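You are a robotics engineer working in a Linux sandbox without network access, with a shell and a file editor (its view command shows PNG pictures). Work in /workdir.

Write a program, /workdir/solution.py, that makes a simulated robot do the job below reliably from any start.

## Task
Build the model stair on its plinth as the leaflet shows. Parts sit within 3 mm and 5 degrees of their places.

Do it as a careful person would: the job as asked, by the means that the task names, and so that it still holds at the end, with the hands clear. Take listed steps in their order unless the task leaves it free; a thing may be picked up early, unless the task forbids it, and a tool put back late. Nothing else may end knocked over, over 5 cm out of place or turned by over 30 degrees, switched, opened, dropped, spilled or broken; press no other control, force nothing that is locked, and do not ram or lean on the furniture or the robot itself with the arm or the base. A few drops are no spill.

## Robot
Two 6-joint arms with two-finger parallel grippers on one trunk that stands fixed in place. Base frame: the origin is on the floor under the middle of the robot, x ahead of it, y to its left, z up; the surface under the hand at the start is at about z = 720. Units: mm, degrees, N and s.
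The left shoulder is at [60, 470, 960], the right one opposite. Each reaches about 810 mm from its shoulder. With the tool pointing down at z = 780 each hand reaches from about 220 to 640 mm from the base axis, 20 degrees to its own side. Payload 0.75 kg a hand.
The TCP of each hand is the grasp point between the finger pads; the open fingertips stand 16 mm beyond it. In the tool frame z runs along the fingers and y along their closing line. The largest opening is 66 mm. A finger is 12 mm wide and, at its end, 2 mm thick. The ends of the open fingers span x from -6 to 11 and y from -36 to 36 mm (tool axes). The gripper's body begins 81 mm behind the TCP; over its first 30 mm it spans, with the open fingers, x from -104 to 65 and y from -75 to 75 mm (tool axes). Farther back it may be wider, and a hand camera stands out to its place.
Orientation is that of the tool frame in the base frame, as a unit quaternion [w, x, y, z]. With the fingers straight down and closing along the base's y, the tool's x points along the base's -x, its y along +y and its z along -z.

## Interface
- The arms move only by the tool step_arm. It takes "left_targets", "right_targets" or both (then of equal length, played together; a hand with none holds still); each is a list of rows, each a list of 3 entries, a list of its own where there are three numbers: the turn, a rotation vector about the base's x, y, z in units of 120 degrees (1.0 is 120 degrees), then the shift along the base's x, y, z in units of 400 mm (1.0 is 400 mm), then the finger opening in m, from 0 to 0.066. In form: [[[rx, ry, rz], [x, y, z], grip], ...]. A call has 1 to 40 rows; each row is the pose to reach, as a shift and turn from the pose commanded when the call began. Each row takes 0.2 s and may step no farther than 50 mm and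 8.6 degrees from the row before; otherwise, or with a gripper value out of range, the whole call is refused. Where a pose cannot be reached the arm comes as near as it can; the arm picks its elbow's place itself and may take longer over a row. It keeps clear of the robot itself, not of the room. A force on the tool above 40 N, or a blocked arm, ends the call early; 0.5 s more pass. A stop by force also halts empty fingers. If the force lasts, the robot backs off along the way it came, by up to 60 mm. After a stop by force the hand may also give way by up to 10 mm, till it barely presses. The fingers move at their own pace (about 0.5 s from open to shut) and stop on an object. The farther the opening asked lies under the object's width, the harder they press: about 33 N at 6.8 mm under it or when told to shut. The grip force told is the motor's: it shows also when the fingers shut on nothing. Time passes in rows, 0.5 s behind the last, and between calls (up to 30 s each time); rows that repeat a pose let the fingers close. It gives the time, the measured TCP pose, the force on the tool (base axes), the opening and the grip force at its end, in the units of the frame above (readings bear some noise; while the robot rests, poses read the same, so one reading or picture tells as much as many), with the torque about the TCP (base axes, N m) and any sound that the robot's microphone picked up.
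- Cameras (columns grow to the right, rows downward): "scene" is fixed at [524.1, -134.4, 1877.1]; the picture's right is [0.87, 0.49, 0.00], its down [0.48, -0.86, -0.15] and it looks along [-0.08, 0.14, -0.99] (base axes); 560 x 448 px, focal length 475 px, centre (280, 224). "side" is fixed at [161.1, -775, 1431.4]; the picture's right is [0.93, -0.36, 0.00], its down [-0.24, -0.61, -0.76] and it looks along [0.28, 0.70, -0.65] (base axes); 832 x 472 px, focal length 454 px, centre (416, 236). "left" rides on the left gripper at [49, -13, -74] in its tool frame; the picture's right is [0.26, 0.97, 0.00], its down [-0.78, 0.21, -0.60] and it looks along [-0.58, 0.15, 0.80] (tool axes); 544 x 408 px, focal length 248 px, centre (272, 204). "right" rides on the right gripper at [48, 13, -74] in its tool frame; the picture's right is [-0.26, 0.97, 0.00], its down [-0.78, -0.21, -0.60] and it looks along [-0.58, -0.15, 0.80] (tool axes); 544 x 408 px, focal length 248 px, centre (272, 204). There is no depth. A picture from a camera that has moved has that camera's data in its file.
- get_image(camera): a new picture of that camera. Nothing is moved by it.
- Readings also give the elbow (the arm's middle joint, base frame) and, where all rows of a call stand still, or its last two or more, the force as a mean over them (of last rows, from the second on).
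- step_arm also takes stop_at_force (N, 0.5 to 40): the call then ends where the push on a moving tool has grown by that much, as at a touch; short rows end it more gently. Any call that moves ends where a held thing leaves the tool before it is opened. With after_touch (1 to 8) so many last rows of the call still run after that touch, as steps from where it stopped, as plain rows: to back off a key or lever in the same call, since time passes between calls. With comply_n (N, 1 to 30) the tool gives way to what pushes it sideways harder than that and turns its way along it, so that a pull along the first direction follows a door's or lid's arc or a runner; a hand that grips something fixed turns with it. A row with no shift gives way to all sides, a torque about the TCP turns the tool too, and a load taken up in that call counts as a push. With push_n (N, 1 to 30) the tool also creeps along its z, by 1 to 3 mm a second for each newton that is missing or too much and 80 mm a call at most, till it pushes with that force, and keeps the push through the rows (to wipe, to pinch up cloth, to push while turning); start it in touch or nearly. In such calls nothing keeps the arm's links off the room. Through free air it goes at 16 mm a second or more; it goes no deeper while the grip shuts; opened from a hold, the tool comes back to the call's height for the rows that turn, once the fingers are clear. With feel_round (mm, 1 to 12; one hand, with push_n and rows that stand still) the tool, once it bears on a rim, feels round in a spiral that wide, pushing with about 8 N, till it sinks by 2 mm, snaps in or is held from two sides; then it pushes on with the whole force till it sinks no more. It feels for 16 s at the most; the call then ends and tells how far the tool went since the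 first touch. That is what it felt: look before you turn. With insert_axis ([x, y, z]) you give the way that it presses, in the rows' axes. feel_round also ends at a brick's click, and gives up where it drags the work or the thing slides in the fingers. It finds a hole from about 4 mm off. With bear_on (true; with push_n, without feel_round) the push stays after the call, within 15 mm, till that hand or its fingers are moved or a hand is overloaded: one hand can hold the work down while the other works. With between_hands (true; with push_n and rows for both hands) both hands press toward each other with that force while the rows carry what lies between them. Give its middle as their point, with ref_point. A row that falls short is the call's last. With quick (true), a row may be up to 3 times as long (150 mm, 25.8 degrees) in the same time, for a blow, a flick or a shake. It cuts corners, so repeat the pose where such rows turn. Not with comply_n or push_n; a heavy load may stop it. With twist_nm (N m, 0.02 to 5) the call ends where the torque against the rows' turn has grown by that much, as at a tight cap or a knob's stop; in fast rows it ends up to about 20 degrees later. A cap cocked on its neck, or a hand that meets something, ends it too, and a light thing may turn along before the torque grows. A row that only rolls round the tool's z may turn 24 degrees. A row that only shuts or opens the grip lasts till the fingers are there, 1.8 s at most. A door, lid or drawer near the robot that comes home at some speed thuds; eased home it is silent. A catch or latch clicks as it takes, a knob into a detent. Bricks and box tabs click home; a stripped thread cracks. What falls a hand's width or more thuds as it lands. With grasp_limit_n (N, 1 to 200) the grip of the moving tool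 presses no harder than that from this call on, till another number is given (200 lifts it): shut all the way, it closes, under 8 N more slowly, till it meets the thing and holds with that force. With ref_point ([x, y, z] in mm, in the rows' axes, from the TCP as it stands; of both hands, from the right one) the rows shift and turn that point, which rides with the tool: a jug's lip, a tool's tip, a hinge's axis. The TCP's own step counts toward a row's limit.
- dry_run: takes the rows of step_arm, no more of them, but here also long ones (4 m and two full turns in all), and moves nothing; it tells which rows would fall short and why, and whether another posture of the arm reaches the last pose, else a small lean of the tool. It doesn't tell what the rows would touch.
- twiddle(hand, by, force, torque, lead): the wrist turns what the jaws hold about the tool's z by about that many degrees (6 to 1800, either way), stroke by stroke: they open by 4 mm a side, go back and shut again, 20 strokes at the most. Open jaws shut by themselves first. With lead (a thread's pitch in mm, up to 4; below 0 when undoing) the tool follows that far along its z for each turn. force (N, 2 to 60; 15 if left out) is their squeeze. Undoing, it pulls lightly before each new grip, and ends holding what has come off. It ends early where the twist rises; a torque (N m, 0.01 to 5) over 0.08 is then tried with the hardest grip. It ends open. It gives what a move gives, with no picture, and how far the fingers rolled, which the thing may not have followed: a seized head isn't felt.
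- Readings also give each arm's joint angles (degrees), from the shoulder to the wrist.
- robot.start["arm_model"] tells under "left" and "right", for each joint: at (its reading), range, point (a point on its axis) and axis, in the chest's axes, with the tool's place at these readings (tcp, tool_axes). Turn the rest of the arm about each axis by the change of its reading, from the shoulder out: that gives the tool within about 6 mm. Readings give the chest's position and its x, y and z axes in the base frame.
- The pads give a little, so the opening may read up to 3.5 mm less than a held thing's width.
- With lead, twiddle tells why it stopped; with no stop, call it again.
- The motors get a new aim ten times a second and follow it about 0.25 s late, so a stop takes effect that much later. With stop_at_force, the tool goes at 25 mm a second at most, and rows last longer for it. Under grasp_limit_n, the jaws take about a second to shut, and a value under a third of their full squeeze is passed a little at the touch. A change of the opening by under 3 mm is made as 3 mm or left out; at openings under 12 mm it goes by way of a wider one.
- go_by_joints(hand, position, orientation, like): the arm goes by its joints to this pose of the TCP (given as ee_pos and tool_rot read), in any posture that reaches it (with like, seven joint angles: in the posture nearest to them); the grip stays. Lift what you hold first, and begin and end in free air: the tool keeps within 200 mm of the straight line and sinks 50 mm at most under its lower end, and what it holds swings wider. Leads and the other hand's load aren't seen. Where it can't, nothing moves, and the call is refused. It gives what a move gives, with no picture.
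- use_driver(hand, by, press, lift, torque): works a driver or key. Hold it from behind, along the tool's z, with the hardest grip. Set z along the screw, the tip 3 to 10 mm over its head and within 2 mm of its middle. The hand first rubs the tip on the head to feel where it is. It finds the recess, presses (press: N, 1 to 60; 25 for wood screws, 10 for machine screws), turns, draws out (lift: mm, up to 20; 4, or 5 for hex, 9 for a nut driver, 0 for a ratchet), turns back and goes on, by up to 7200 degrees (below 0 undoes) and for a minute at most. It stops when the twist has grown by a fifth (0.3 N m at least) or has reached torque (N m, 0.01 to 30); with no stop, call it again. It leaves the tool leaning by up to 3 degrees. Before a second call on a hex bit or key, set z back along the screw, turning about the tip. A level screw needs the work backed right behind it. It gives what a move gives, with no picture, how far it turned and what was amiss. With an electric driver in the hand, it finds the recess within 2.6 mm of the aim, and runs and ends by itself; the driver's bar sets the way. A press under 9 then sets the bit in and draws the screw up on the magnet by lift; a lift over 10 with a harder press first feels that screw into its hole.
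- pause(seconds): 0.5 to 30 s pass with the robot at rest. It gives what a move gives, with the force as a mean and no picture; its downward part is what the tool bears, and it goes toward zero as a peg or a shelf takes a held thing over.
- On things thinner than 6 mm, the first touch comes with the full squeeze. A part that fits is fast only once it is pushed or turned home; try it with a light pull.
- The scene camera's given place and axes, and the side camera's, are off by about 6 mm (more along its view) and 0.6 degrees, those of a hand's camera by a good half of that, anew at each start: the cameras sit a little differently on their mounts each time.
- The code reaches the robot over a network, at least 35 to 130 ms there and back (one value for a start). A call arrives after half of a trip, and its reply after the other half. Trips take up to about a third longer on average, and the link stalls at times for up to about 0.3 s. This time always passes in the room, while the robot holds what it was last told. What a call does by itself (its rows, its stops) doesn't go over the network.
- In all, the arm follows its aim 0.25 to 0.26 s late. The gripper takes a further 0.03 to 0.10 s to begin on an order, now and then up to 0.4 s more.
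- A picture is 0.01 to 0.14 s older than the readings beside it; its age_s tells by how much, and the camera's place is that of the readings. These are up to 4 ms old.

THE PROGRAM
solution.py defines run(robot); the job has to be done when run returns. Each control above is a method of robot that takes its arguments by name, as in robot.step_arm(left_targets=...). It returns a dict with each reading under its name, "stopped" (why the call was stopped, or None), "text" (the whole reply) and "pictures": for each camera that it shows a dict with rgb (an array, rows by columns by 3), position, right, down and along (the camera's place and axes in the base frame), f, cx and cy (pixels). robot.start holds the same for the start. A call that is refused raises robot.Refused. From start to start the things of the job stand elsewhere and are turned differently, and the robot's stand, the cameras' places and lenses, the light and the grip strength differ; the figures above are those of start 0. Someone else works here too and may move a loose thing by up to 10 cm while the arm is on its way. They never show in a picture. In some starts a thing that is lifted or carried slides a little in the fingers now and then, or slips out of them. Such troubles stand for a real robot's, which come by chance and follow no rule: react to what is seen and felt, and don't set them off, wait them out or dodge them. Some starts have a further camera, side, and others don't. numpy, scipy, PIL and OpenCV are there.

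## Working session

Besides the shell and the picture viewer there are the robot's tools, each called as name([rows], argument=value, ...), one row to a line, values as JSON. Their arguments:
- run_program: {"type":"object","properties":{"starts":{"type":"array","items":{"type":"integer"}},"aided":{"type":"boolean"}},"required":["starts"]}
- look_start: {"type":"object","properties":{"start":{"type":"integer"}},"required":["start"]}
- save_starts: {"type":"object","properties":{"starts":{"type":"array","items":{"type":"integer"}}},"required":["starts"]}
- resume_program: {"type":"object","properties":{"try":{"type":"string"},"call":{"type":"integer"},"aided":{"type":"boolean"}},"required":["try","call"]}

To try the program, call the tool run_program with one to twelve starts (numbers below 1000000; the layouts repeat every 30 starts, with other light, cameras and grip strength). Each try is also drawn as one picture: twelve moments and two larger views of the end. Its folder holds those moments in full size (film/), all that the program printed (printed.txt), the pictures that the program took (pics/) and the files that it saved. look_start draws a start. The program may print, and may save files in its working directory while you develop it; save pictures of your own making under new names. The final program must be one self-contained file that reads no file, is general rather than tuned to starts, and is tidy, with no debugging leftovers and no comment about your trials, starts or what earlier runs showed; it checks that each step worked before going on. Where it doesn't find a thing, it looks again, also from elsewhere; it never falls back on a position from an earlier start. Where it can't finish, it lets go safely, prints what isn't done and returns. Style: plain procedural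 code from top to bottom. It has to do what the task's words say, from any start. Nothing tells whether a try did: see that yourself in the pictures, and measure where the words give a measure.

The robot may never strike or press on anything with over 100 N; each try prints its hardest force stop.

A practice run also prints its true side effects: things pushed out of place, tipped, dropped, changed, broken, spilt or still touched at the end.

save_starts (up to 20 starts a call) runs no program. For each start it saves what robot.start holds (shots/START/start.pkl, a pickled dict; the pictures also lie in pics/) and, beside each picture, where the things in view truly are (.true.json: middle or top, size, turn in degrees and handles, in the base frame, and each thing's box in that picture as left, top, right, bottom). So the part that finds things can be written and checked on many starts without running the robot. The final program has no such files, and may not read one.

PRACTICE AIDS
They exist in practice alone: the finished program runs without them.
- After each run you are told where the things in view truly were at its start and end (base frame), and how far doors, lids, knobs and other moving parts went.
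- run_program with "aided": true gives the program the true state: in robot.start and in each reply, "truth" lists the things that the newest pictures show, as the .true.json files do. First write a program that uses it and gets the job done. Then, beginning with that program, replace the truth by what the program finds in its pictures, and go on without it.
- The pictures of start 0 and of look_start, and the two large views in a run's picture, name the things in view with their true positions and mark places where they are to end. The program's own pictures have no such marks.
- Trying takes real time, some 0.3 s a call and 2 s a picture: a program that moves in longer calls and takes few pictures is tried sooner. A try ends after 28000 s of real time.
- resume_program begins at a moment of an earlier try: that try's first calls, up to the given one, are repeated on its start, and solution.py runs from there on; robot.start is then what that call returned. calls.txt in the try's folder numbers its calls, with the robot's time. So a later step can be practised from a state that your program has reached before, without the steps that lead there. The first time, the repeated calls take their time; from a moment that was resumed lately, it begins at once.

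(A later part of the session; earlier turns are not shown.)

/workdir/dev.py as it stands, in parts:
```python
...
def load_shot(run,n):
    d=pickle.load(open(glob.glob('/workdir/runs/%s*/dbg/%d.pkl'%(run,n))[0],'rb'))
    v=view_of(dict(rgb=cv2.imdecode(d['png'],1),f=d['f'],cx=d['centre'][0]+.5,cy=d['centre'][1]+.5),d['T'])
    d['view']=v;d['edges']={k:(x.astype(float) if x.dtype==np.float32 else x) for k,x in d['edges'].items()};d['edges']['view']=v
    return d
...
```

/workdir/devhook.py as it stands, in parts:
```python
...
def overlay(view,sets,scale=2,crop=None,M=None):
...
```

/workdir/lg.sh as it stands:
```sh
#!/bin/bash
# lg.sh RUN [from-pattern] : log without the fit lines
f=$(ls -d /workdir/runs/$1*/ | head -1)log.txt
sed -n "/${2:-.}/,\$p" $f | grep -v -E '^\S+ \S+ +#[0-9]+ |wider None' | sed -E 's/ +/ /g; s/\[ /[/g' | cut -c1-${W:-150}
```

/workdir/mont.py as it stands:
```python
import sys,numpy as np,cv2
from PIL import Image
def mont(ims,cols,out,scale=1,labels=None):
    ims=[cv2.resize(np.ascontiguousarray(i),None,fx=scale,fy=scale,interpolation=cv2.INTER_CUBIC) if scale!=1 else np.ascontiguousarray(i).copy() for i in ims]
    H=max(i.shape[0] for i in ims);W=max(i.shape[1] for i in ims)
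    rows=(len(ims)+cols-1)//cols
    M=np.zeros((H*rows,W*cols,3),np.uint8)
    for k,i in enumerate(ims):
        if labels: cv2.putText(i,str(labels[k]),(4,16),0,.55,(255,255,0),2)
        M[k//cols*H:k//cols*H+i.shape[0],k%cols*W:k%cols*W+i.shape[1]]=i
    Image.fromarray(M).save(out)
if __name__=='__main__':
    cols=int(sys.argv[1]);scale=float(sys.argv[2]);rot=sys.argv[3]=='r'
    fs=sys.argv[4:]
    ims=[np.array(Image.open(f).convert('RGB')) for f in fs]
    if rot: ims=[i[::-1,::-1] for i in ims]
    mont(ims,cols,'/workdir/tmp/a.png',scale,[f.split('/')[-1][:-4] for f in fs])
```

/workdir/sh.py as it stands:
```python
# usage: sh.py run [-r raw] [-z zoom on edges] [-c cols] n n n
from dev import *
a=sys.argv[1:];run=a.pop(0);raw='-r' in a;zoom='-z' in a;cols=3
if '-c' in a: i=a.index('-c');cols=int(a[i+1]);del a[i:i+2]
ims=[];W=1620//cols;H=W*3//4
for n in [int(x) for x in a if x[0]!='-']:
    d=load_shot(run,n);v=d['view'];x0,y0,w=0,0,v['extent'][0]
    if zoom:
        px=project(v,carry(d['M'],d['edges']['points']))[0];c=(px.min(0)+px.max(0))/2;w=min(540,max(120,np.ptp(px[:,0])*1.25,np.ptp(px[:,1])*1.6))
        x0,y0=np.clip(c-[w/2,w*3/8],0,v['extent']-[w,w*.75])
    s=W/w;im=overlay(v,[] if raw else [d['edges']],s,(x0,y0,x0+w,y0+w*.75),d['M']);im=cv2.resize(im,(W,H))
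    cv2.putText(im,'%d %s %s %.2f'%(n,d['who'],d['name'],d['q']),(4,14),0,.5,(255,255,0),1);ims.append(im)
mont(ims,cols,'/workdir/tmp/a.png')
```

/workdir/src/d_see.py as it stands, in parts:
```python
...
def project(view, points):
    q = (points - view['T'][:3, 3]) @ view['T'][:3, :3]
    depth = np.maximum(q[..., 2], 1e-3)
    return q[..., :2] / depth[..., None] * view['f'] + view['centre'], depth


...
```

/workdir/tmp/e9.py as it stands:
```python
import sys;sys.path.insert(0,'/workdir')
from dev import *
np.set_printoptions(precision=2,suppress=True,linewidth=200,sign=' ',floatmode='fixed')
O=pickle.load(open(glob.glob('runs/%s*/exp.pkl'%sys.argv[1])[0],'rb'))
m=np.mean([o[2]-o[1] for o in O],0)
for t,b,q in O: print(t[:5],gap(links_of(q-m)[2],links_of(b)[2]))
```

```bash
cd /workdir; python3 tmp/e9.py 032
```

```text
same [-0.49 -0.19  0.51  0.01 -0.29 -0.06]
same [ 0.71  0.32  0.45  0.06 -0.20 -0.03]
same [ 0.81  1.12  0.27  0.10 -0.10  0.01]
same [ 0.73  0.92 -0.04  0.13 -0.14 -0.29]
same [-0.16  0.33 -0.37  0.06  0.10 -0.07]
same [ 0.47 -0.65 -1.28  0.05  0.10 -0.07]
same [ 0.62 -1.67  0.31 -0.09 -0.02  0.07]
same [ 0.23 -0.67 -0.08 -0.05  0.08  0.10]
other [-0.57  1.52 -0.25  0.06  0.11 -0.07]
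other [-0.37  0.92 -0.16  0.08 -0.00 -0.23]
other [ 0.24  0.43 -0.56  0.02  0.07 -0.02]
other [-0.55  1.43 -0.95 -0.04  0.08  0.10]
other [-0.07  0.63 -0.46 -0.13 -0.11  0.03]
other [-1.29  0.41  0.61  0.10  0.20 -0.03]
other [ 1.05  0.34 -0.84  0.15 -0.01  0.04]
other [-0.05  0.83 -0.76  0.11 -0.04 -0.13]
other [-1.92  2.04 -1.87  0.06  0.34  0.03]
other [-0.88 -0.38 -0.00 -0.02 -0.02 -0.06]
x [ 1.40  1.21  0.79  0.06 -0.20 -0.03]
x [ 0.51  0.72  0.36  0.06  0.10 -0.07]
x [ 1.33 -0.37  0.06  0.13  0.16  0.06]
x [ 0.21  0.12  0.15 -0.17  0.16  0.04]
x [-0.25  0.33 -0.75  0.23 -0.18  0.07]
x [-0.64 -0.66 -1.08 -0.04 -0.15  0.00]
x [-1.77 -0.78 -0.10  0.10 -0.11  0.01]
x [-1.15 -2.06 -0.51  0.15  0.05 -0.10]
x [-0.69  0.23  0.06 -0.31 -0.19  0.07]
x [-0.34 -0.26 -0.94  0.03  0.13 -0.16]
x [-1.78 -0.68  0.42  0.07  0.23 -0.13]
x [-0.66  0.34 -0.73 -0.12  0.02 -0.03]
x [ 0.52  0.63  0.22  0.02  0.07 -0.02]
x [ 0.15 -0.16 -0.81 -0.02 -0.03 -0.06]
x [ 0.57 -0.94 -1.51 -0.08  0.11  0.01]
x [-0.14 -0.65 -1.11  0.04  0.33  0.03]
x [-0.26 -1.56 -0.23  0.09  0.19 -0.03]
x [-0.69  0.13  0.40 -0.07  0.11  0.01]
x [ 0.21 -0.37  0.42 -0.00  0.17  0.14]
x [ 1.49 -0.27  0.96 -0.01  0.17  0.14]
x [-0.78 -0.57  0.29  0.08 -0.24 -0.33]
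x [ 1.08 -0.87  1.14 -0.13 -0.05  0.12]
x [ 0.34 -0.89  2.53 -0.15  0.05  0.28]
x [ 1.19  0.33  0.78 -0.19 -0.04  0.24]
ry [ 0.82  0.43 -0.24 -0.16 -0.07 -0.06]
ry [ 0.29  1.31  0.87  0.06 -0.25 -0.03]
ry [ 1.90  0.12  0.68  0.01 -0.16  0.04]
ry [ 0.40 -1.29  1.01  0.08 -0.16 -0.23]
ry [ 0.42  0.12  0.24  0.06 -0.10 -0.07]
ry [ 0.50  1.01  0.67 -0.07 -0.13  0.01]
ry [ 0.73  0.33 -0.14 -0.03 -0.09  0.04]
ry [-0.95  0.53 -0.78  0.01  0.19 -0.04]
ry [-0.28  0.22  0.23  0.05  0.23 -0.01]
ry [-0.17 -0.57 -0.18 -0.08  0.20  0.07]
ry [ 0.43 -0.68  0.13  0.10 -0.01 -0.07]
ry [-0.80 -0.19  0.61 -0.09 -0.03  0.13]
ry [ 0.01 -0.38  0.32 -0.12 -0.05  0.03]
ry [ 0.24  0.23 -0.56 -0.04 -0.27  0.06]
ry [-0.34  0.63 -0.86  0.15 -0.11 -0.04]
ry [-0.27 -0.68  0.11  0.12 -0.06  0.12]
ry [ 0.54 -1.86 -0.30  0.09 -0.08  0.03]
ry [-0.31 -1.19  1.20 -0.00 -0.08  0.06]
ry [-1.38  0.42  0.11 -0.10  0.09  0.33]
ry [-0.02  0.11  1.34 -0.28  0.08 -0.30]
ry [-0.51 -0.59  1.21 -0.13 -0.15 -0.00]
ry [ 0.62  0.82  0.17 -0.01 -0.04  0.16]
ry [-0.47  0.63 -0.16 -0.18  0.19  0.02]
ry [ 0.17 -0.36 -1.07  0.12 -0.16  0.08]
```

```bash
cd /workdir; grep -E "^\[(28[3-9]|29[0-9]|30[0-9]|31[0-9]|322) " runs/030_start2/log.txt | grep "#" | grep "None" | cut -c1-50 | sed -E 's/ +/ /g' | tr '\n' ';'
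```

```text
[283 518|336] #200 right None n 472 q 0.75 x [-;[283 518|336] #201 left None n 983 q 0.76 x [ 0;[286 520|339] #204 right None n 461 q 0.74 x [ ;[286 520|339] #205 left None n 987 q 0.74 x [ 0;[291 526|344] #208 right None n 477 q 0.73 x [-;[291 526|344] #209 left None n 991 q 0.75 x [ 0;[296 532|349] #212 right None n 490 q 0.75 x [-;[296 532|349] #213 left None n 993 q 0.76 x [-0;[301 538|353] #216 right None n 426 q 0.57 x [ ;[301 538|353] #217 left None n 1000 q 0.71 x [0;[304 541|356] #220 right None n 426 q 0.53 x [ ;[304 541|356] #221 left None n 988 q 0.67 x [ 0;[307 543|359] #224 right None n 409 q 0.56 x [ ;[307 543|359] #225 left None n 930 q 0.63 x [ 0;[310 546|363] #228 right None n 410 q 0.53 x [ ;[310 546|363] #229 left None n 907 q 0.57 x [ 0;[313 549|366] #232 right None n 415 q 0.55 x [ ;[313 549|367] #233 left None n 869 q 0.56 x [-1;[318 555|371] #236 right None n 566 q 0.47 x [ ;[318 555|371] #237 left None n 1000 q 0.55 x [-;[322 567|377] #240 right None n 786 q 0.5 x [-0;
```

```bash
cd /workdir; python3 sh.py 030_start2 -z -r 203 215 219 227 235 239
```

```text
(no output)
```

View /workdir/tmp/a.png

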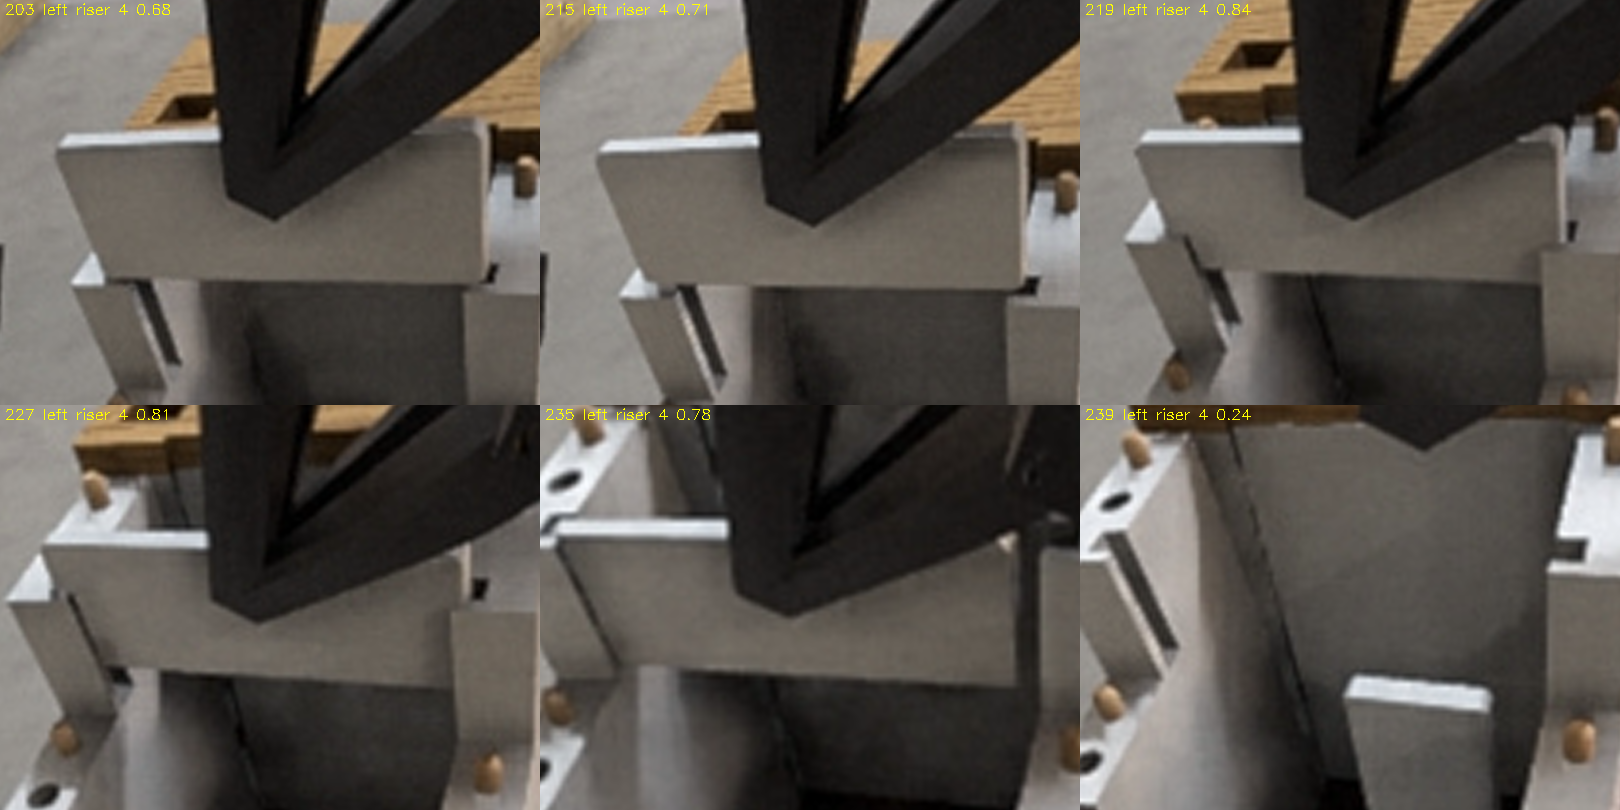

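```bash
cd /workdir; cat > tmp/crop.py <<'E'
# crop.py run x y z halfwidth_px n n n : overlays around a bench point
import sys;sys.path.insert(0,'/workdir')
from dev import *
a=sys.argv[1:];run=a[0];p=np.array(a[1:4],float);w=2*float(a[4]);ims=[];cols=3;W=540;H=405
for n in map(int,a[5:]):
    d=load_shot(run,n);v=d['view'];c=project(v,p[None])[0][0];x0,y0=np.clip(c-[w/2,w*3/8],0,v['extent']-[w,w*.75])
    im=cv2.resize(overlay(v,[d['edges']],W/w,(x0,y0,x0+w,y0+w*.75),d['M']),(W,H))
    cv2.putText(im,'%d %s %s %.2f'%(n,d['who'],d['name'],d['q']),(4,14),0,.5,(255,255,0),1);ims.append(im)
mont(ims,cols,'/workdir/tmp/a.png')
E
python3 tmp/crop.py 030_start2 0 -20 100 130 213 217 221 225 229 233
```

```text
(no output)
```

View /workdir/tmp/a.png

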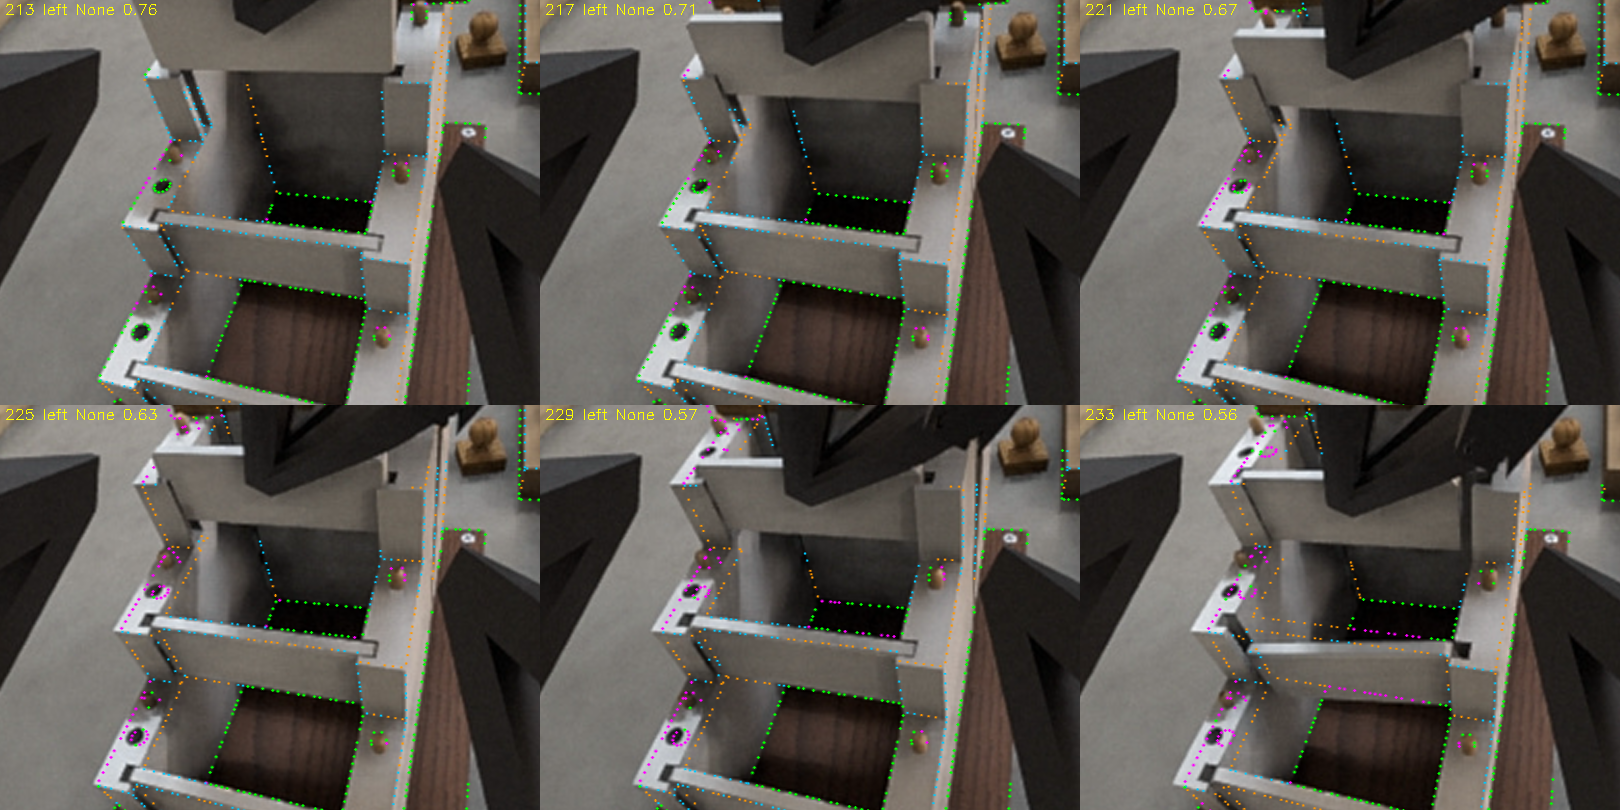

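```bash
cd /workdir; W=140 ./lg.sh 030_start8 "STATE short post" | grep -v -E "travel|seen|closed|wider|STATE| at |in hand" | sed -E 's/aside.*//; s/^\[([0-9]+) [0-9|]+\]/\1/; s/ dir .*//' | awk '{printf "%s\n",$0}' | head -100
```

```text
463 posts [1.84]
474 lower 20.72 -> 14.64 off [-0.27 0.74 14.64 0.08 -0.36 -0.1 ] 
477 lower 14.64 -> 7.59 off [-0.41 -0.08 7.59 -0.12 -0.49 0.13] 
480 lower 7.59 -> 1.49 off [-0.32 -0.43 1.49 -0.19 -0.28 0.16] 
483 lower 1.49 -> -0.7 off [-0.41 -0.02 -0.7 0.01 -0.37 0.01] 
488 PUT short post 0.66 [-0.14 -0.03 -1.16 0.03 -0.02 -0.2 ]
501 posts [1.32 1.37 1.29 1.41 1.35 1.33 1.34 1.29 1.56 1.2 1.47 1.37 1.2 1.51]
512 lower 16.1 -> 15.77 off [-0.82 0.39 15.77 0.34 0.7 -0.46] 
513 lower 15.77 -> 16.05 off [0.76 1.09 16.05 0.58 -0.04 -0.12] 
514 lower 16.05 -> 16.07 off [0.63 1. 16.07 0.66 -0.11 -0.16] 
517 lower 16.07 -> 13.76 off [0.46 -1.39 13.76 -0.18 -0.51 0.39] 
518 lower 13.76 -> 11.39 off [0.88 -1.05 11.39 -0.17 -0.44 0.4 ] 
521 lower 11.39 -> 6.02 off [0.31 -0.93 6.02 0.33 -0.32 0.1 ] 
524 lower 6.02 -> 1.28 off [0.28 -0.24 1.28 0.07 -0.32 0.12] 
527 lower 1.28 -> -0.21 off [0.29 -0.62 -0.21 0. -0.29 0.11] 
532 PUT tall post 0.73 [-0.24 -0.18 -0.15 -0.15 -0.1 0.1 ]
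565 posts [2.92 3.12 3.01]
576 lower 22.99 -> 15.93 off [-1.46 0.11 15.93 0.01 -0.3 0.28] 
579 lower 15.93 -> 8.84 off [-0.93 -0.42 8.83 0.09 -0.61 -0.06] 
582 lower 8.84 -> 1.55 off [-1.3 -0.22 1.54 0.03 -0.79 -0.14] 
585 lower 1.55 -> 1.34 off [-0.39 -0.56 1.34 0.1 0.04 0.16] 
590 PUT spindle 1 0.73 [-0.36 0.17 0.2 -0. -0.16 -0. ]
602 posts [2.32 2.43 2.61 2.45 2.66 2.47 2.72 2.48 2.55 2.54 2.61 2.6 2.41 2.9 ]
613 lower 23.82 -> 14.56 off [-1.26 0.49 14.56 0.17 -0.07 0.15] 
616 lower 14.56 -> 7.09 off [-0.65 0.46 7.09 -0.02 -0.36 0.18] 
619 lower 7.09 -> 1.3 off [-0.19 0.53 1.3 0.09 -0.36 -0.08] 
622 lower 1.3 -> 1.54 off [0.24 0.75 1.54 0.24 -0.18 -0.21] 
627 PUT spindle 2 0.7 [0.04 -0.19 -0.05 0.12 0.22 0. ]
642 posts [2.37 2.55 2.55 2.64 2.54 2.82 2.63 2.75 2.31 2.74 2.74 2.66 2.72 2.45]
652 lower 23.64 -> 16.98 off [-0.4 0.66 16.98 0.03 -0.33 -0.06] 
655 lower 16.98 -> 9.38 off [-0.92 0.03 9.38 -0.02 -0.22 0.1 ] 
658 lower 9.38 -> 2.86 off [-0.45 0.51 2.86 0.22 -0.06 -0.09] 
661 lower 2.86 -> 1.34 off [0.32 0.21 1.34 0.11 -0.17 -0.13] 
666 PUT spindle 3 0.69 [0.13 0.09 0.07 0.01 0.12 0. ]
686 posts [2.35 2.33 2.33 2.41 2.19 2.98 2.76 2.71 2.2 2.88 2.67 2.4 2.69 2.46]
696 lower 25.99 -> 19.25 off [-0.19 0.29 19.25 0.11 -0.47 0.02] 
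699 lower 19.25 -> 13.55 off [-1.02 0.85 13.55 0.13 -0.02 0.03] 
702 lower 13.55 -> 6.66 off [-0.78 0.73 6.66 0.11 -0.06 0.09] 
705 lower 6.66 -> 1.53 off [-0.11 0.29 1.53 -0.01 -0.44 0.02] 
708 lower 1.53 -> 0.48 off [-0.21 0.55 0.47 0.13 -0.34 -0.11] 
713 PUT spindle 4 0.7 [0.01 -0.12 0.2 -0. 0.06 0. ]
717 inspect handrail [0.67 0.67 0.6 0.5 0.42 0.4 ] [0.19 -0.5 -1.5 ] [-105.3 -37.08 0.76]
730 posts [2.21 2.09 2.12 1.81 2.2 1.9 1.75 3.47 2.09 1.97 1.54 1.86 2.01 2.17]
740 lower 37.57 -> 30.99 off [-0.58 0.41 30.94 0.03 0.02 0.01] 
743 lower 30.99 -> 25.62 off [-1.21 0.65 25.54 -0.05 0.23 -0.36] 
746 lower 25.62 -> 14.37 off [-0.8 1.68 13.91 0.26 0.41 -0.16] 
749 lower 14.37 -> 8.36 off [-0.09 1.39 8.36 -0. -0.03 0. ] 
752 lower 8.36 -> 3.32 off [0.14 1.59 3.04 -0.16 -0.3 -0.03] 
755 lower 3.32 -> 1.04 off [-0.8 0.51 0.96 0.05 -0.25 -0.14] 
760 PUT handrail 0.53 [-0.06 0.19 0.3 0.07 0.27 0.12]
764 inspect lower cap [0.75 0.75 0.75 0.74 0.72 0.72] [-0.17 0.09 59.58] [-155.13 13.29 0.82]
777 posts [1.58 1.53]
788 lower 10.65 -> 8.14 off [-0.81 -0.03 8.01 -0.1 -0.83 -0.02] 
789 lower 8.14 -> 2.21 off [-1.71 0.56 2.14 0.07 0.47 0.21] 
792 lower 2.21 -> 0.9 off [0.47 -0.65 0.64 0.07 -1.4 0.11] 
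797 PUT lower cap 0.65 [0.1 -0.06 -0.19 0.02 -0.22 -0.09]
800 inspect upper cap [0.71 0.7 0.69 0.69 0.68 0.67] [-0.01 -0.2 32.19] [-199.87 -153.71 -0.39]
811 posts [1.19 1.09 1.11 1.16 1.14 1.17 1.24 1.23 1.26 1.18 1.09 1.29 1.36 1.55]
822 lower 6.98 -> 2.36 off [-0.49 -0.52 2.32 0.14 -0.09 0.03] 
825 lower 2.36 -> 0.38 off [0.36 0.27 0.3 0.03 -0.43 0.28] 
830 PUT upper cap 0.61 [0. 0.2 0.14 0.04 0.04 0.09]
832 FINISHED []
```

```bash
cd /workdir; ls; wc -l src/*.py; cat src/a_geom.py src/b_arm.py
```

```text
__pycache__
ba.py
build.py
dev.py
devhook.py
geo.py
lg.sh
mont.py
old
olddev.py
pics
plot.py
runs
sh.py
shots
shw.py
solution.py
src
start0
tmp
x.txt
xlib.py
  218 src/a_geom.py
  216 src/b_arm.py
  168 src/c_kit.py
  200 src/d_see.py
  289 src/e_plan.py
  271 src/f_look.py
  355 src/g_job.py
 1717 total
"""Builds the model stair with two arms, guided by the hand cameras. Lengths are in mm, angles in degrees."""
import os; os.environ["OMP_NUM_THREADS"] = os.environ["OPENBLAS_NUM_THREADS"] = "1"  #D
import cv2
import numpy as np
from scipy.linalg import block_diag
from scipy.sparse.csgraph import dijkstra
from scipy.spatial import ConvexHull
from scipy.spatial.distance import cdist
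from scipy.spatial.transform import Rotation

# ---------------------------------------------------------------- rigid frames

EX, EY, EZ = np.eye(3)
CHANCE = np.random.default_rng(0)
CROSS = np.cross(np.eye(3), np.eye(3)[:, None]).reshape(3, 9)


def turn(vector):
    K = (np.radians(vector) @ CROSS).reshape(np.shape(vector) + (3,))
    angle = np.radians(size(vector))[..., None, None] + 1e-12
    return np.eye(3) + np.sin(angle) / angle * K + 2 * (np.sin(angle / 2) / angle) ** 2 * (K @ K)


def turn_of(R):
    R = R[..., :3, :3]
    return np.degrees(Rotation.from_matrix(R.reshape(-1, 3, 3)).as_rotvec()).reshape(R.shape[:-1])


def frame(p=(0, 0, 0), R=np.eye(3)):
    p = np.asarray(p, float)
    T = np.zeros(np.broadcast_shapes(p.shape[:-1], R.shape[:-2]) + (4, 4))
    T[..., :3, :3], T[..., :3, 3], T[..., 3, 3] = R, p, 1
    return T


def spin(axis, angle):
    return frame(R=turn(np.multiply.outer(angle, axis)))


def inverse(T):
    R = np.swapaxes(T[..., :3, :3], -1, -2)
    return frame(-(R @ T[..., :3, 3:])[..., 0], R)


def carry(T, points):
    points = np.asarray(points, float)
    if points.ndim == 1:
        return T[..., :3, :3] @ points + T[..., :3, 3]
    return points @ np.swapaxes(T[..., :3, :3], -1, -2) + T[..., None, :3, 3]


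def motion(x, pivot=np.zeros(3)):
    """The rigid motion that turns by x[3:] about pivot and shifts by x[:3]."""
    R = turn(x[..., 3:])
    return frame(pivot + x[..., :3] - R @ pivot, R)


def gap(A, B, pivot=None):
    """The shift and turn, about pivot (B's origin if left out), that take frame B to frame A."""
    pivot = B[:3, 3] if pivot is None else pivot
    M = A @ inverse(B)
    return np.concatenate([carry(M, pivot) - pivot, turn_of(M)], -1)


def unit(v):
    return v / (np.linalg.norm(v, axis=-1, keepdims=True) + 1e-12)


def size(v):
    return np.linalg.norm(v, axis=-1)


def variances(*deviations):
    return np.diag(np.square(np.array(deviations, float)))


# ---------------------------------------------------------------- solid shapes and their edges

BENCH, WHITE, OAK, WALNUT, BOARD, HOLE, BLACK, PAPER = range(8)


def hull(corners, stuff):
    """A convex piece from its corners: its bounding planes and its edges."""
    corners = np.array(corners, float)
    planes = ConvexHull(corners).equations
    planes = planes[np.unique(np.round(planes, 4) + 0.0, axis=0, return_index=True)[1]]
    on = np.abs(corners @ planes[:, :3].T + planes[:, 3]) < 0.02
    edges = [(corners[i], corners[j]) for i in range(len(corners)) for j in range(i) if (on[i] & on[j]).sum() > 1]
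    return dict(planes=planes, edges=edges, stuff=stuff, corners=corners)


def corners_of(x0, x1, y0, y1, z0, z1):
    return [(x, y, z) for x in (x0, x1) for y in (y0, y1) for z in {z0, z1}]


def blocks(boxes, stuff, cuts=()):
    """Convex pieces that fill boxes (x0, x1, y0, y1, z0, z1) less the boxes in cuts."""
    boxes = [np.reshape(b, (3, 2)).astype(float) for b in boxes]
    for cut in cuts:
        cut, kept = np.reshape(cut, (3, 2)), []
        for b in boxes:
            if (np.minimum(b[:, 1], cut[:, 1]) - np.maximum(b[:, 0], cut[:, 0]) < 1e-6).any():
                kept.append(b)
                continue
            for axis in (2, 1, 0):
                for side, sign in ((0, 1), (1, -1)):
                    if sign * (cut[axis, side] - b[axis, side]) > 1e-6:
                        kept.append(b.copy())
                        kept[-1][axis, 1 - side] = b[axis, side] = cut[axis, side]
        boxes = kept
    return [hull(corners_of(*b.ravel()), stuff) for b in boxes]


def thinned(points, spacing):
    """The indices of one point from each occupied cell of a grid."""
    return np.sort(np.unique(np.round(points / spacing + 0.13), axis=0, return_index=True)[1])


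def shape(pieces, lathes=(), holes=(), step=2.5):
    """A thing's shape. Lathes are (x, y, [(z, radius), ...], stuff), holes (x, y, z, radius), both upright."""
    edges = [edge for piece in pieces for edge in piece['edges']]
    pieces, rounds = list(pieces), []
    ring = [(np.cos(a), np.sin(a)) for a in np.arange(8) * np.pi / 4]
    for x, y, profile, stuff in lathes:
        for (z0, r0), (z1, r1) in zip(profile, profile[1:]):
            if z1 > z0:
                pieces.append(hull([(x + 0.96 * r * c, y + 0.96 * r * s, z) for z, r in ((z0, r0), (z1, r1))
                                    for c, s in ring], stuff))
                n = max(1, round(np.hypot(z1 - z0, r1 - r0) / step))
                rounds += [(x, y, z0 + (z1 - z0) * t, r0 + (r1 - r0) * t, (r1 - r0) / (z1 - z0), stuff)
                           for t in (np.arange(n) + 0.5) / n]
    count = max(len(p['planes']) for p in pieces)
    planes = np.array([np.vstack([p['planes']] + [p['planes'][:1]] * (count - len(p['planes']))) for p in pieces])
    lows, highs = (np.array([end(p['corners'], 0) for p in pieces]) for end in (np.min, np.max))
    form = dict(planes=planes, stuff=np.array([p['stuff'] for p in pieces]), lows=lows, highs=highs, low=lows.min(0),
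                high=highs.max(0), rounds=np.reshape(rounds, (-1, 6)), corners=np.vstack([p['corners'] for p in pieces]),
                step=step)
    points, tangents = [np.zeros((0, 3))], [np.zeros((0, 3))]
    for a, b in edges:
        n = max(1, round(size(b - a) / step))
        points.append(a + np.outer((np.arange(n) + 0.5) / n, b - a))
        tangents.append(np.tile(unit(b - a), (n, 1)))
    points, tangents = np.vstack(points), np.vstack(tangents)
    u = unit(np.cross(tangents, [0.31, 0.57, 0.76]))
    v = np.cross(tangents, u)
    filled = sum((depth_in(form, points + 0.1 * (u * np.cos(a) + v * np.sin(a))) > 0).astype(int)
                 for a in np.arange(16) * np.pi / 8 + 0.1)
    keep = np.flatnonzero((filled > 0) & (filled < 16) & (filled != 8))
    keep = keep[thinned(points[keep], step / 2)]
    rims = np.reshape([(x + r * np.cos(a), y + r * np.sin(a), z, -np.sin(a), np.cos(a), 0)
                       for x, y, z, r in holes for a in np.arange(12) * np.pi / 6], (-1, 6))
    form.update(points=np.vstack([points[keep], rims[:, :3]]), tangents=np.vstack([tangents[keep], rims[:, 3:]]),
                rim=np.arange(len(keep) + len(rims)) >= len(keep))
    return form


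def heights_over(form, points):
    """How far each point (in the shape's frame) lies outside the farthest plane of each piece."""
    planes = form['planes']
    return ((points @ planes[..., :3].reshape(-1, 3).T).reshape(len(points), *planes.shape[:2]) + planes[..., 3]).max(2)


def depth_in(form, points):
    return -heights_over(form, points).min(1)


def skin_of(form, spacing):
    """Points that stand for a shape when it is moved among others."""
    axes = [np.linspace(a, b, int((b - a) / (2 * spacing)) + 2) for a, b in zip(form['low'], form['high'])]
    inner = np.stack(np.meshgrid(*axes), -1).reshape(-1, 3)
    points = np.vstack([form['corners'], form['points'], form['rounds'][:, :3], inner[depth_in(form, inner) > -0.1]])
    return points[thinned(points, spacing)]


def room(balls, radii, bodies, enough=30.0):
    """For each set of balls (set by ball by 3) its least distance from the bodies, up to enough."""
    points, radii = balls.reshape(-1, 3), np.broadcast_to(radii, balls.shape[:-1]).ravel()
    least, near_each = np.full(len(points), float(enough)), radii + enough
    low, high = (points - near_each[:, None]).min(0), (points + near_each[:, None]).max(0)
    for form, T in bodies:
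        middle, half = carry(T, (form['low'] + form['high']) / 2), np.abs(T[:3, :3]) @ (form['high'] - form['low']) / 2
        if (middle - half > high).any() or (middle + half < low).any():
            continue
        near = np.flatnonzero(np.abs(points[:, 1] - middle[1]) < half[1] + near_each)
        for axis in (0, 2):
            near = near[np.abs(points[near, axis] - middle[axis]) < half[axis] + near_each[near]]
        local = (points[near] - T[:3, 3]) @ T[:3, :3]
        rough = size(np.maximum(np.maximum(form['low'] - local, local - form['high']), 0)) - radii[near]
        keep = rough < np.maximum(least.reshape(len(balls), -1).min(1)[near // balls.shape[1]], 0)
        near, local = near[keep], local[keep]
        if len(near):
            boxed = size(np.maximum(np.maximum(form['lows'] - local[:, None], local[:, None] - form['highs']), 0))
            apart = np.maximum(heights_over(form, local), np.where(boxed > 0, boxed, -99)).min(1)
            least[near] = np.minimum(least[near], apart - radii[near])
    return least.reshape(len(balls), -1).min(1)


def cast(bodies, origin, rays):
    """Where rays from origin first meet a body: the multiple of each ray, the stuff and the face's normal."""
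    reach, stuff, normal = np.full(len(rays), 1e6), np.full(len(rays), BENCH), np.tile(EZ, (len(rays), 1))
    for form, T in bodies:
        o, d = (origin - T[:3, 3]) @ T[:3, :3], rays @ T[:3, :3] + 1e-9
        a, b = (form['low'] - o) / d, (form['high'] - o) / d
        near = np.flatnonzero(np.maximum(np.minimum(a, b).max(1), 0) < np.minimum(np.maximum(a, b).min(1), reach))
        if not len(near):
            continue
        planes = form['planes']
        slope = (d[near] @ planes[..., :3].reshape(-1, 3).T).reshape(len(near), *planes.shape[:2])
        t = -(planes[..., :3] @ o + planes[..., 3]) / slope
        entries = np.where(slope < 0, t, -1e9)
        enter = entries.max(2)
        enter[(enter > np.where(slope > 0, t, 1e9).min(2)) | (enter < 0)] = 1e7
        piece, rows = enter.argmin(1), np.arange(len(near))
        first = enter[rows, piece] < reach[near]
        rows, piece, near = rows[first], piece[first], near[first]
        reach[near], stuff[near] = enter[rows, piece], form['stuff'][piece]
        normal[near] = planes[piece, entries[rows, piece].argmax(1), :3] @ T[:3, :3].T
    return reach, stuff, normal
# ---------------------------------------------------------------- the arms
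# Joint angles are waist, shoulder, elbow and three of the wrist, each counted about +z or +y of its link.

SHOULDERS = dict(left=(60, 470, 960), right=(60, -470, 960))
LOWEST, HIGHEST = np.array([-150, -70, 24, -166, 10, -166]), np.array([150, 66, 170, 166, 112, 166])
PLAY, SOFTNESS = np.array([0.12, 0.2, 0.14, 0.09, 0.11, 0.08]), np.array([0, 1, 0.8, 4.4, 1.7, 0])
LEVERS = np.array([11, 11, 9, 3.5, 4.5, 2.5])
ARM_DOUBT = variances(1.2, 1, 1, 3, 3, 3, 14, 14, 10, 0.5, 0.5, 0.7, 1, 1, 1, 0.4, 0.4, 0.4, 0.5, 0.5, 0.5, 0.12, 0.12, 0.12)
WIDEST = 66


def links_of(q):
    """The frames of upper arm, forearm and tool, seen from the shoulder."""
    waist, shoulder, elbow, roll, pitch, twist = np.moveaxis(q, -1, 0)
    upper = spin(EZ, waist) @ spin(EY, shoulder)
    fore = upper @ frame((60, 0, 300)) @ spin(EY, elbow)
    return upper, fore, fore @ frame(300 * EZ) @ spin(EZ, roll) @ spin(EY, pitch) @ spin(EZ, twist) @ frame(199.7 * EZ)


def joints_of(T):
    """The joint angles for tool frames seen from the shoulder; what is out of reach gives a straight elbow."""
    x, y, z = np.moveaxis(carry(T, -199.7 * EZ), -1, 0)
    upper, crook = np.hypot(60, 300), np.arctan2(60, 300)
    bend = np.arccos(np.clip((x * x + y * y + z * z - upper ** 2 - 300 ** 2) / (600 * upper), -1, 1))
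    lean = np.arctan2(np.hypot(x, y), z) - np.arctan2(300 * np.sin(bend), upper + 300 * np.cos(bend))
    waist = np.arctan2(y, x)
    R = (spin(EY, -np.degrees(lean + bend)) @ spin(EZ, -np.degrees(waist)) @ T)[..., :3, :3]
    return np.degrees(np.stack([waist, lean - crook, bend + crook, np.arctan2(R[..., 1, 2], R[..., 0, 2]),
                                np.arccos(np.clip(R[..., 2, 2], -1, 1)), np.arctan2(R[..., 2, 1], -R[..., 2, 0])], -1))


def leeway(q):
    return np.minimum(q - LOWEST, HIGHEST - q).min(-1)


def tool_at(arm, q, errors=None):
    """Where the tool truly is at joint readings q.

    The errors are six joint offsets and the shifts and turns of the shoulder, of the tool, and of the tool just here."""
    e = arm['errors'] if errors is None else errors
    return arm['base'] @ motion(e[..., 6:12]) @ links_of(q + e[..., :6])[2] @ motion(e[..., 12:18] + e[..., 18:])


def joints_for(arm, T):
    e = arm['errors']
    return joints_of(inverse(arm['base'] @ motion(e[6:12])) @ T @ inverse(motion(e[12:18] + e[18:]))) - e[:6]


def tool(arm):
    return tool_at(arm, arm['q'])


def finger_shape(side, whole):
    tip, heel = corners_of(-1.6, 8.5, 0, 1.9, 16, 16), corners_of(-19.5, 18.1, 5.1, 24.1, -33.3, -33.3)
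    knuckle = corners_of(-26, 30.5, 6, 27, -52, -42) + corners_of(-21, 22, 8.5, 28, -57, -57)
    pieces = [tip + heel, heel + knuckle, corners_of(-20.6, 20.3, 8.5, 27.5, -81, -57)]
    return shape([hull(np.multiply(p, (1, side, 1)), BLACK) for p in pieces[:3 if whole else 1]], step=3 if whole else 1.5)


def palm_shape(side):
    return shape(blocks([(-23, 26, -75, 75, -112, -81), (-36, 36, -60, 60, -114, -107), (-40, 25, -28, 28, -215, -112),
                         (45, 66, 13 * side - 12, 13 * side + 12, -92, -70), (-112, -62, -23, 23, -137, -93),
                         (-70, -36, -15, 15, -150, -115)], BLACK), step=8)


FINGERS = {side: finger_shape(side, True) for side in (1, -1)}
BLADES = {side: finger_shape(side, False) for side in (1, -1)}
PALMS = dict(left=palm_shape(-1), right=palm_shape(1))
UPPER_ARM = shape(blocks([(-30, 30, -36, 36, -30, 330), (30, 90, -36, 36, 265, 335)], BLACK), step=20)
FOREARM = shape(blocks([(-32, 32, -36, 36, -30, 325)], BLACK), step=20)
FINGER_SKIN = skin_of(FINGERS[1], 6)
PALM_SKINS = {name: skin_of(form, 14) for name, form in PALMS.items()}
UPPER_SKIN, FORE_SKIN = skin_of(UPPER_ARM, 35), skin_of(FOREARM, 30)


def finger_points(opening):
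    """Points on both fingers in the tool frame, for one opening or for each of several."""
    one = FINGER_SKIN + np.multiply.outer(opening, EY / 2)[..., None, :]
    return np.concatenate([one, one * (1, -1, 1)], -2)


def hand_bodies(name, T, opening):
    return [(FINGERS[side], T @ frame(side * opening / 2 * EY)) for side in (1, -1)] + [(PALMS[name], T)]


def limbs_at(arm, q):
    upper, fore, _ = links_of(q + arm['errors'][:6])
    base = arm['base'] @ motion(arm['errors'][6:12])
    return base @ upper, base @ fore


def arm_bodies(arm):
    upper, fore = limbs_at(arm, arm['q'])
    return hand_bodies(arm['name'], tool(arm), arm['width']) + [(UPPER_ARM, upper), (FOREARM, fore)]


def read_tool(reading, name):
    w, x, y, z = reading[name + '_tool_rot']
    return frame(np.subtract(reading[name + '_ee_pos'], SHOULDERS[name]), Rotation.from_quat([x, y, z, w]).as_matrix())


def camera_of(picture):
    axes = np.array([picture['right'], picture['down'], picture['along']]).T
    return frame(picture['position'], Rotation.from_matrix(axes).as_matrix())


def new_arm(start, name, errors, span):
    """All that is known of an arm; its errors are that span of the world's."""
    T = read_tool(start, name)
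    mount = inverse(frame(SHOULDERS[name]) @ T) @ camera_of(start['pictures'][name])
    q = joints_of(T)
    return dict(name=name, base=frame(SHOULDERS[name]), q=q, aim=q, width=start[name + '_width'], opening=WIDEST,
                held=None, read_mount=mount, mount=mount, errors=errors[span], span=span,
                sag=np.zeros(6), play=np.zeros(6), heading=np.zeros(6))


def take_readings(world, reply):
    """Notes where the arms are and what they have lost; the error that a tool has just where it stands fades as it moves on."""
    for name, arm in world['arms'].items():
        q, local = joints_of(read_tool(reply, name)), slice(arm['span'].stop - 6, arm['span'].stop)
        kept = np.exp(-size((q - arm['q']) * LEVERS) / 150)
        world['errors'][local] *= kept
        world['doubt'][local] *= kept
        world['doubt'][:, local] *= kept
        world['doubt'][local, local] += (1 - kept ** 2) * ARM_DOUBT[18:, 18:]
        arm.update(q=q, width=reply[name + '_width'])
        part = arm['held']
        if part and arm['opening'] == 0 and arm['width'] < 0.4 * part['width']:
            log('LOST', part['name'], arm['width'], (tool(arm) @ part['T'])[:3, 3])  #D
            part.update(T=None, last=(tool(arm) @ part['T'])[:3, 3], holder=None, rests=part['kind']['rests'])
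            arm['held'] = None
    return reply


def set_aim(world, arm, reading):
    """Commands the pose at which the arm stands, so that its aim is known from here on."""
    name = arm['name']
    arm['aim'] = arm['q']
    take_readings(world, world['robot'].go_by_joints(hand=name, position=reading[name + '_ee_pos'],
                                                     orientation=reading[name + '_tool_rot'],
                                                     like=reading[name + '_joint angles']))
    log('aim set', name, arm['aim'], arm['q'] - arm['aim'])  #D


def aim_for(arm, q, heading):
    """The aim that brings the joints to rest at q: it leads each by its sag and, the way it heads, by its friction."""
    upper, fore, T = links_of(q)
    elbow, wrist, hand = fore[:3, 3], carry(fore, 300 * EZ), carry(T, -100 * EZ)
    moments = [0 * EZ, 7 * elbow + 10 * wrist + 11 * hand, 10 * wrist + 11 * hand - 21 * elbow] + [11 * (hand - wrist)] * 3
    axes = [EZ, upper[:3, 1], fore[:3, 1], fore[:3, 2], (fore @ spin(EZ, q[3]))[:3, 1], T[:3, 2]]
    sag = SOFTNESS * (np.cross(moments, EZ) * axes).sum(1) / 1e4
    return q + sag + arm['sag'] + heading * (PLAY + 0.55 * np.abs(sag) + arm['play'])


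def steps_between(a, b, pace):
    """Joint angles that lead from a to b in rows of a length that goes with pace."""
    way = links_of(np.linspace(a, b, 25))[2]
    shift, twist = size(np.diff(way[:, :3, 3], axis=0)), size(turn_of(way[1:] @ inverse(way[:-1])))
    count = int(24 * max(shift.max() / 46, twist.max() / 8, np.abs(b - a).max() / 24 / 12) / pace) + 1
    return list(np.linspace(a, b, count + 1)[1:])


def send(world, arm, aims):
    """Leads an arm's aim through joint angles; tells whether it got there with all that it held."""
    rows, held = [row for a, b in zip([arm['aim']] + aims, aims) for row in steps_between(a, b, 1)], arm['held']
    while rows:
        batch, rows = np.array(rows[:40]), rows[40:]
        steps = gap(links_of(batch)[2], links_of(arm['aim'])[2])
        targets = [[list(step[3:] / 120), list(step[:3] / 400), arm['opening'] / 1000] for step in steps]
        DEV['batch'] = batch  #D
        reply = take_readings(world, world['robot'].step_arm(**{arm['name'] + '_targets': targets}))
        arm['aim'] = batch[-1]
        if reply['stopped']:
            log('STOPPED', arm['name'], reply['stopped'], reply[arm['name'] + '_ft_force'], arm['width'])  #D
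            set_aim(world, arm, reply)
        if reply['stopped'] or arm['held'] is not held:
            return False
    return True


def drive(world, arm, path, pace):
    """Takes the joints through path, and at its end lets go of the lead that their friction needs."""
    aims, heading = [], np.zeros(6)
    for a, b in zip([arm['q']] + list(path), path):
        turned = np.where(np.abs(b - a) * LEVERS > 0.25, np.sign(b - a), heading)
        aims += [aim_for(arm, q, turned) for q in [a] * (turned != heading).any().item() + steps_between(a, b, pace)]
        heading = turned
    arm['heading'] = heading
    return send(world, arm, aims + [aims[-1]] * 2 + [aim_for(arm, path[-1], 0)])


def learn(arm, goal):
    """Corrects the arm's leads by how far its last move missed the joint angles goal."""
    miss = np.clip(goal - arm['q'], -0.5, 0.5) * (0.6, 0.6, 0.45, 0.4, 0.4, 0.4) * np.abs(arm['heading'])
    arm['sag'] = 0.97 * arm['sag'] + 0.75 * miss
    arm['play'] = 0.97 * arm['play'] + 0.25 * miss * arm['heading']


def glide(world, arm, T, pace=0.3, bearing=False):
    """Moves the tool in a straight line to T; with bearing, something may hold it up short of that."""
    begin = tool(arm)
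    step = gap(T, begin)
    count = int(max(size(step[:3]) / 20, size(step[3:]) / 4)) + 1
    path = joints_for(arm, motion(np.outer(np.arange(1, count + 1) / count, step), begin[:3, 3]) @ begin)
    if leeway(path).min() < -6 or np.abs(np.diff(np.vstack([arm['q'], path]), axis=0)).max() > 40:
        return False
    if not drive(world, arm, path, pace):
        return False
    learn(arm, joints_for(arm, frame(bearing * (tool(arm) - T)[2, 3] * EZ) @ T))
    return True


def set_fingers(world, arm, opening):
    if opening != arm['opening']:
        arm['opening'] = opening
        send(world, arm, [arm['aim']] * 3)
```

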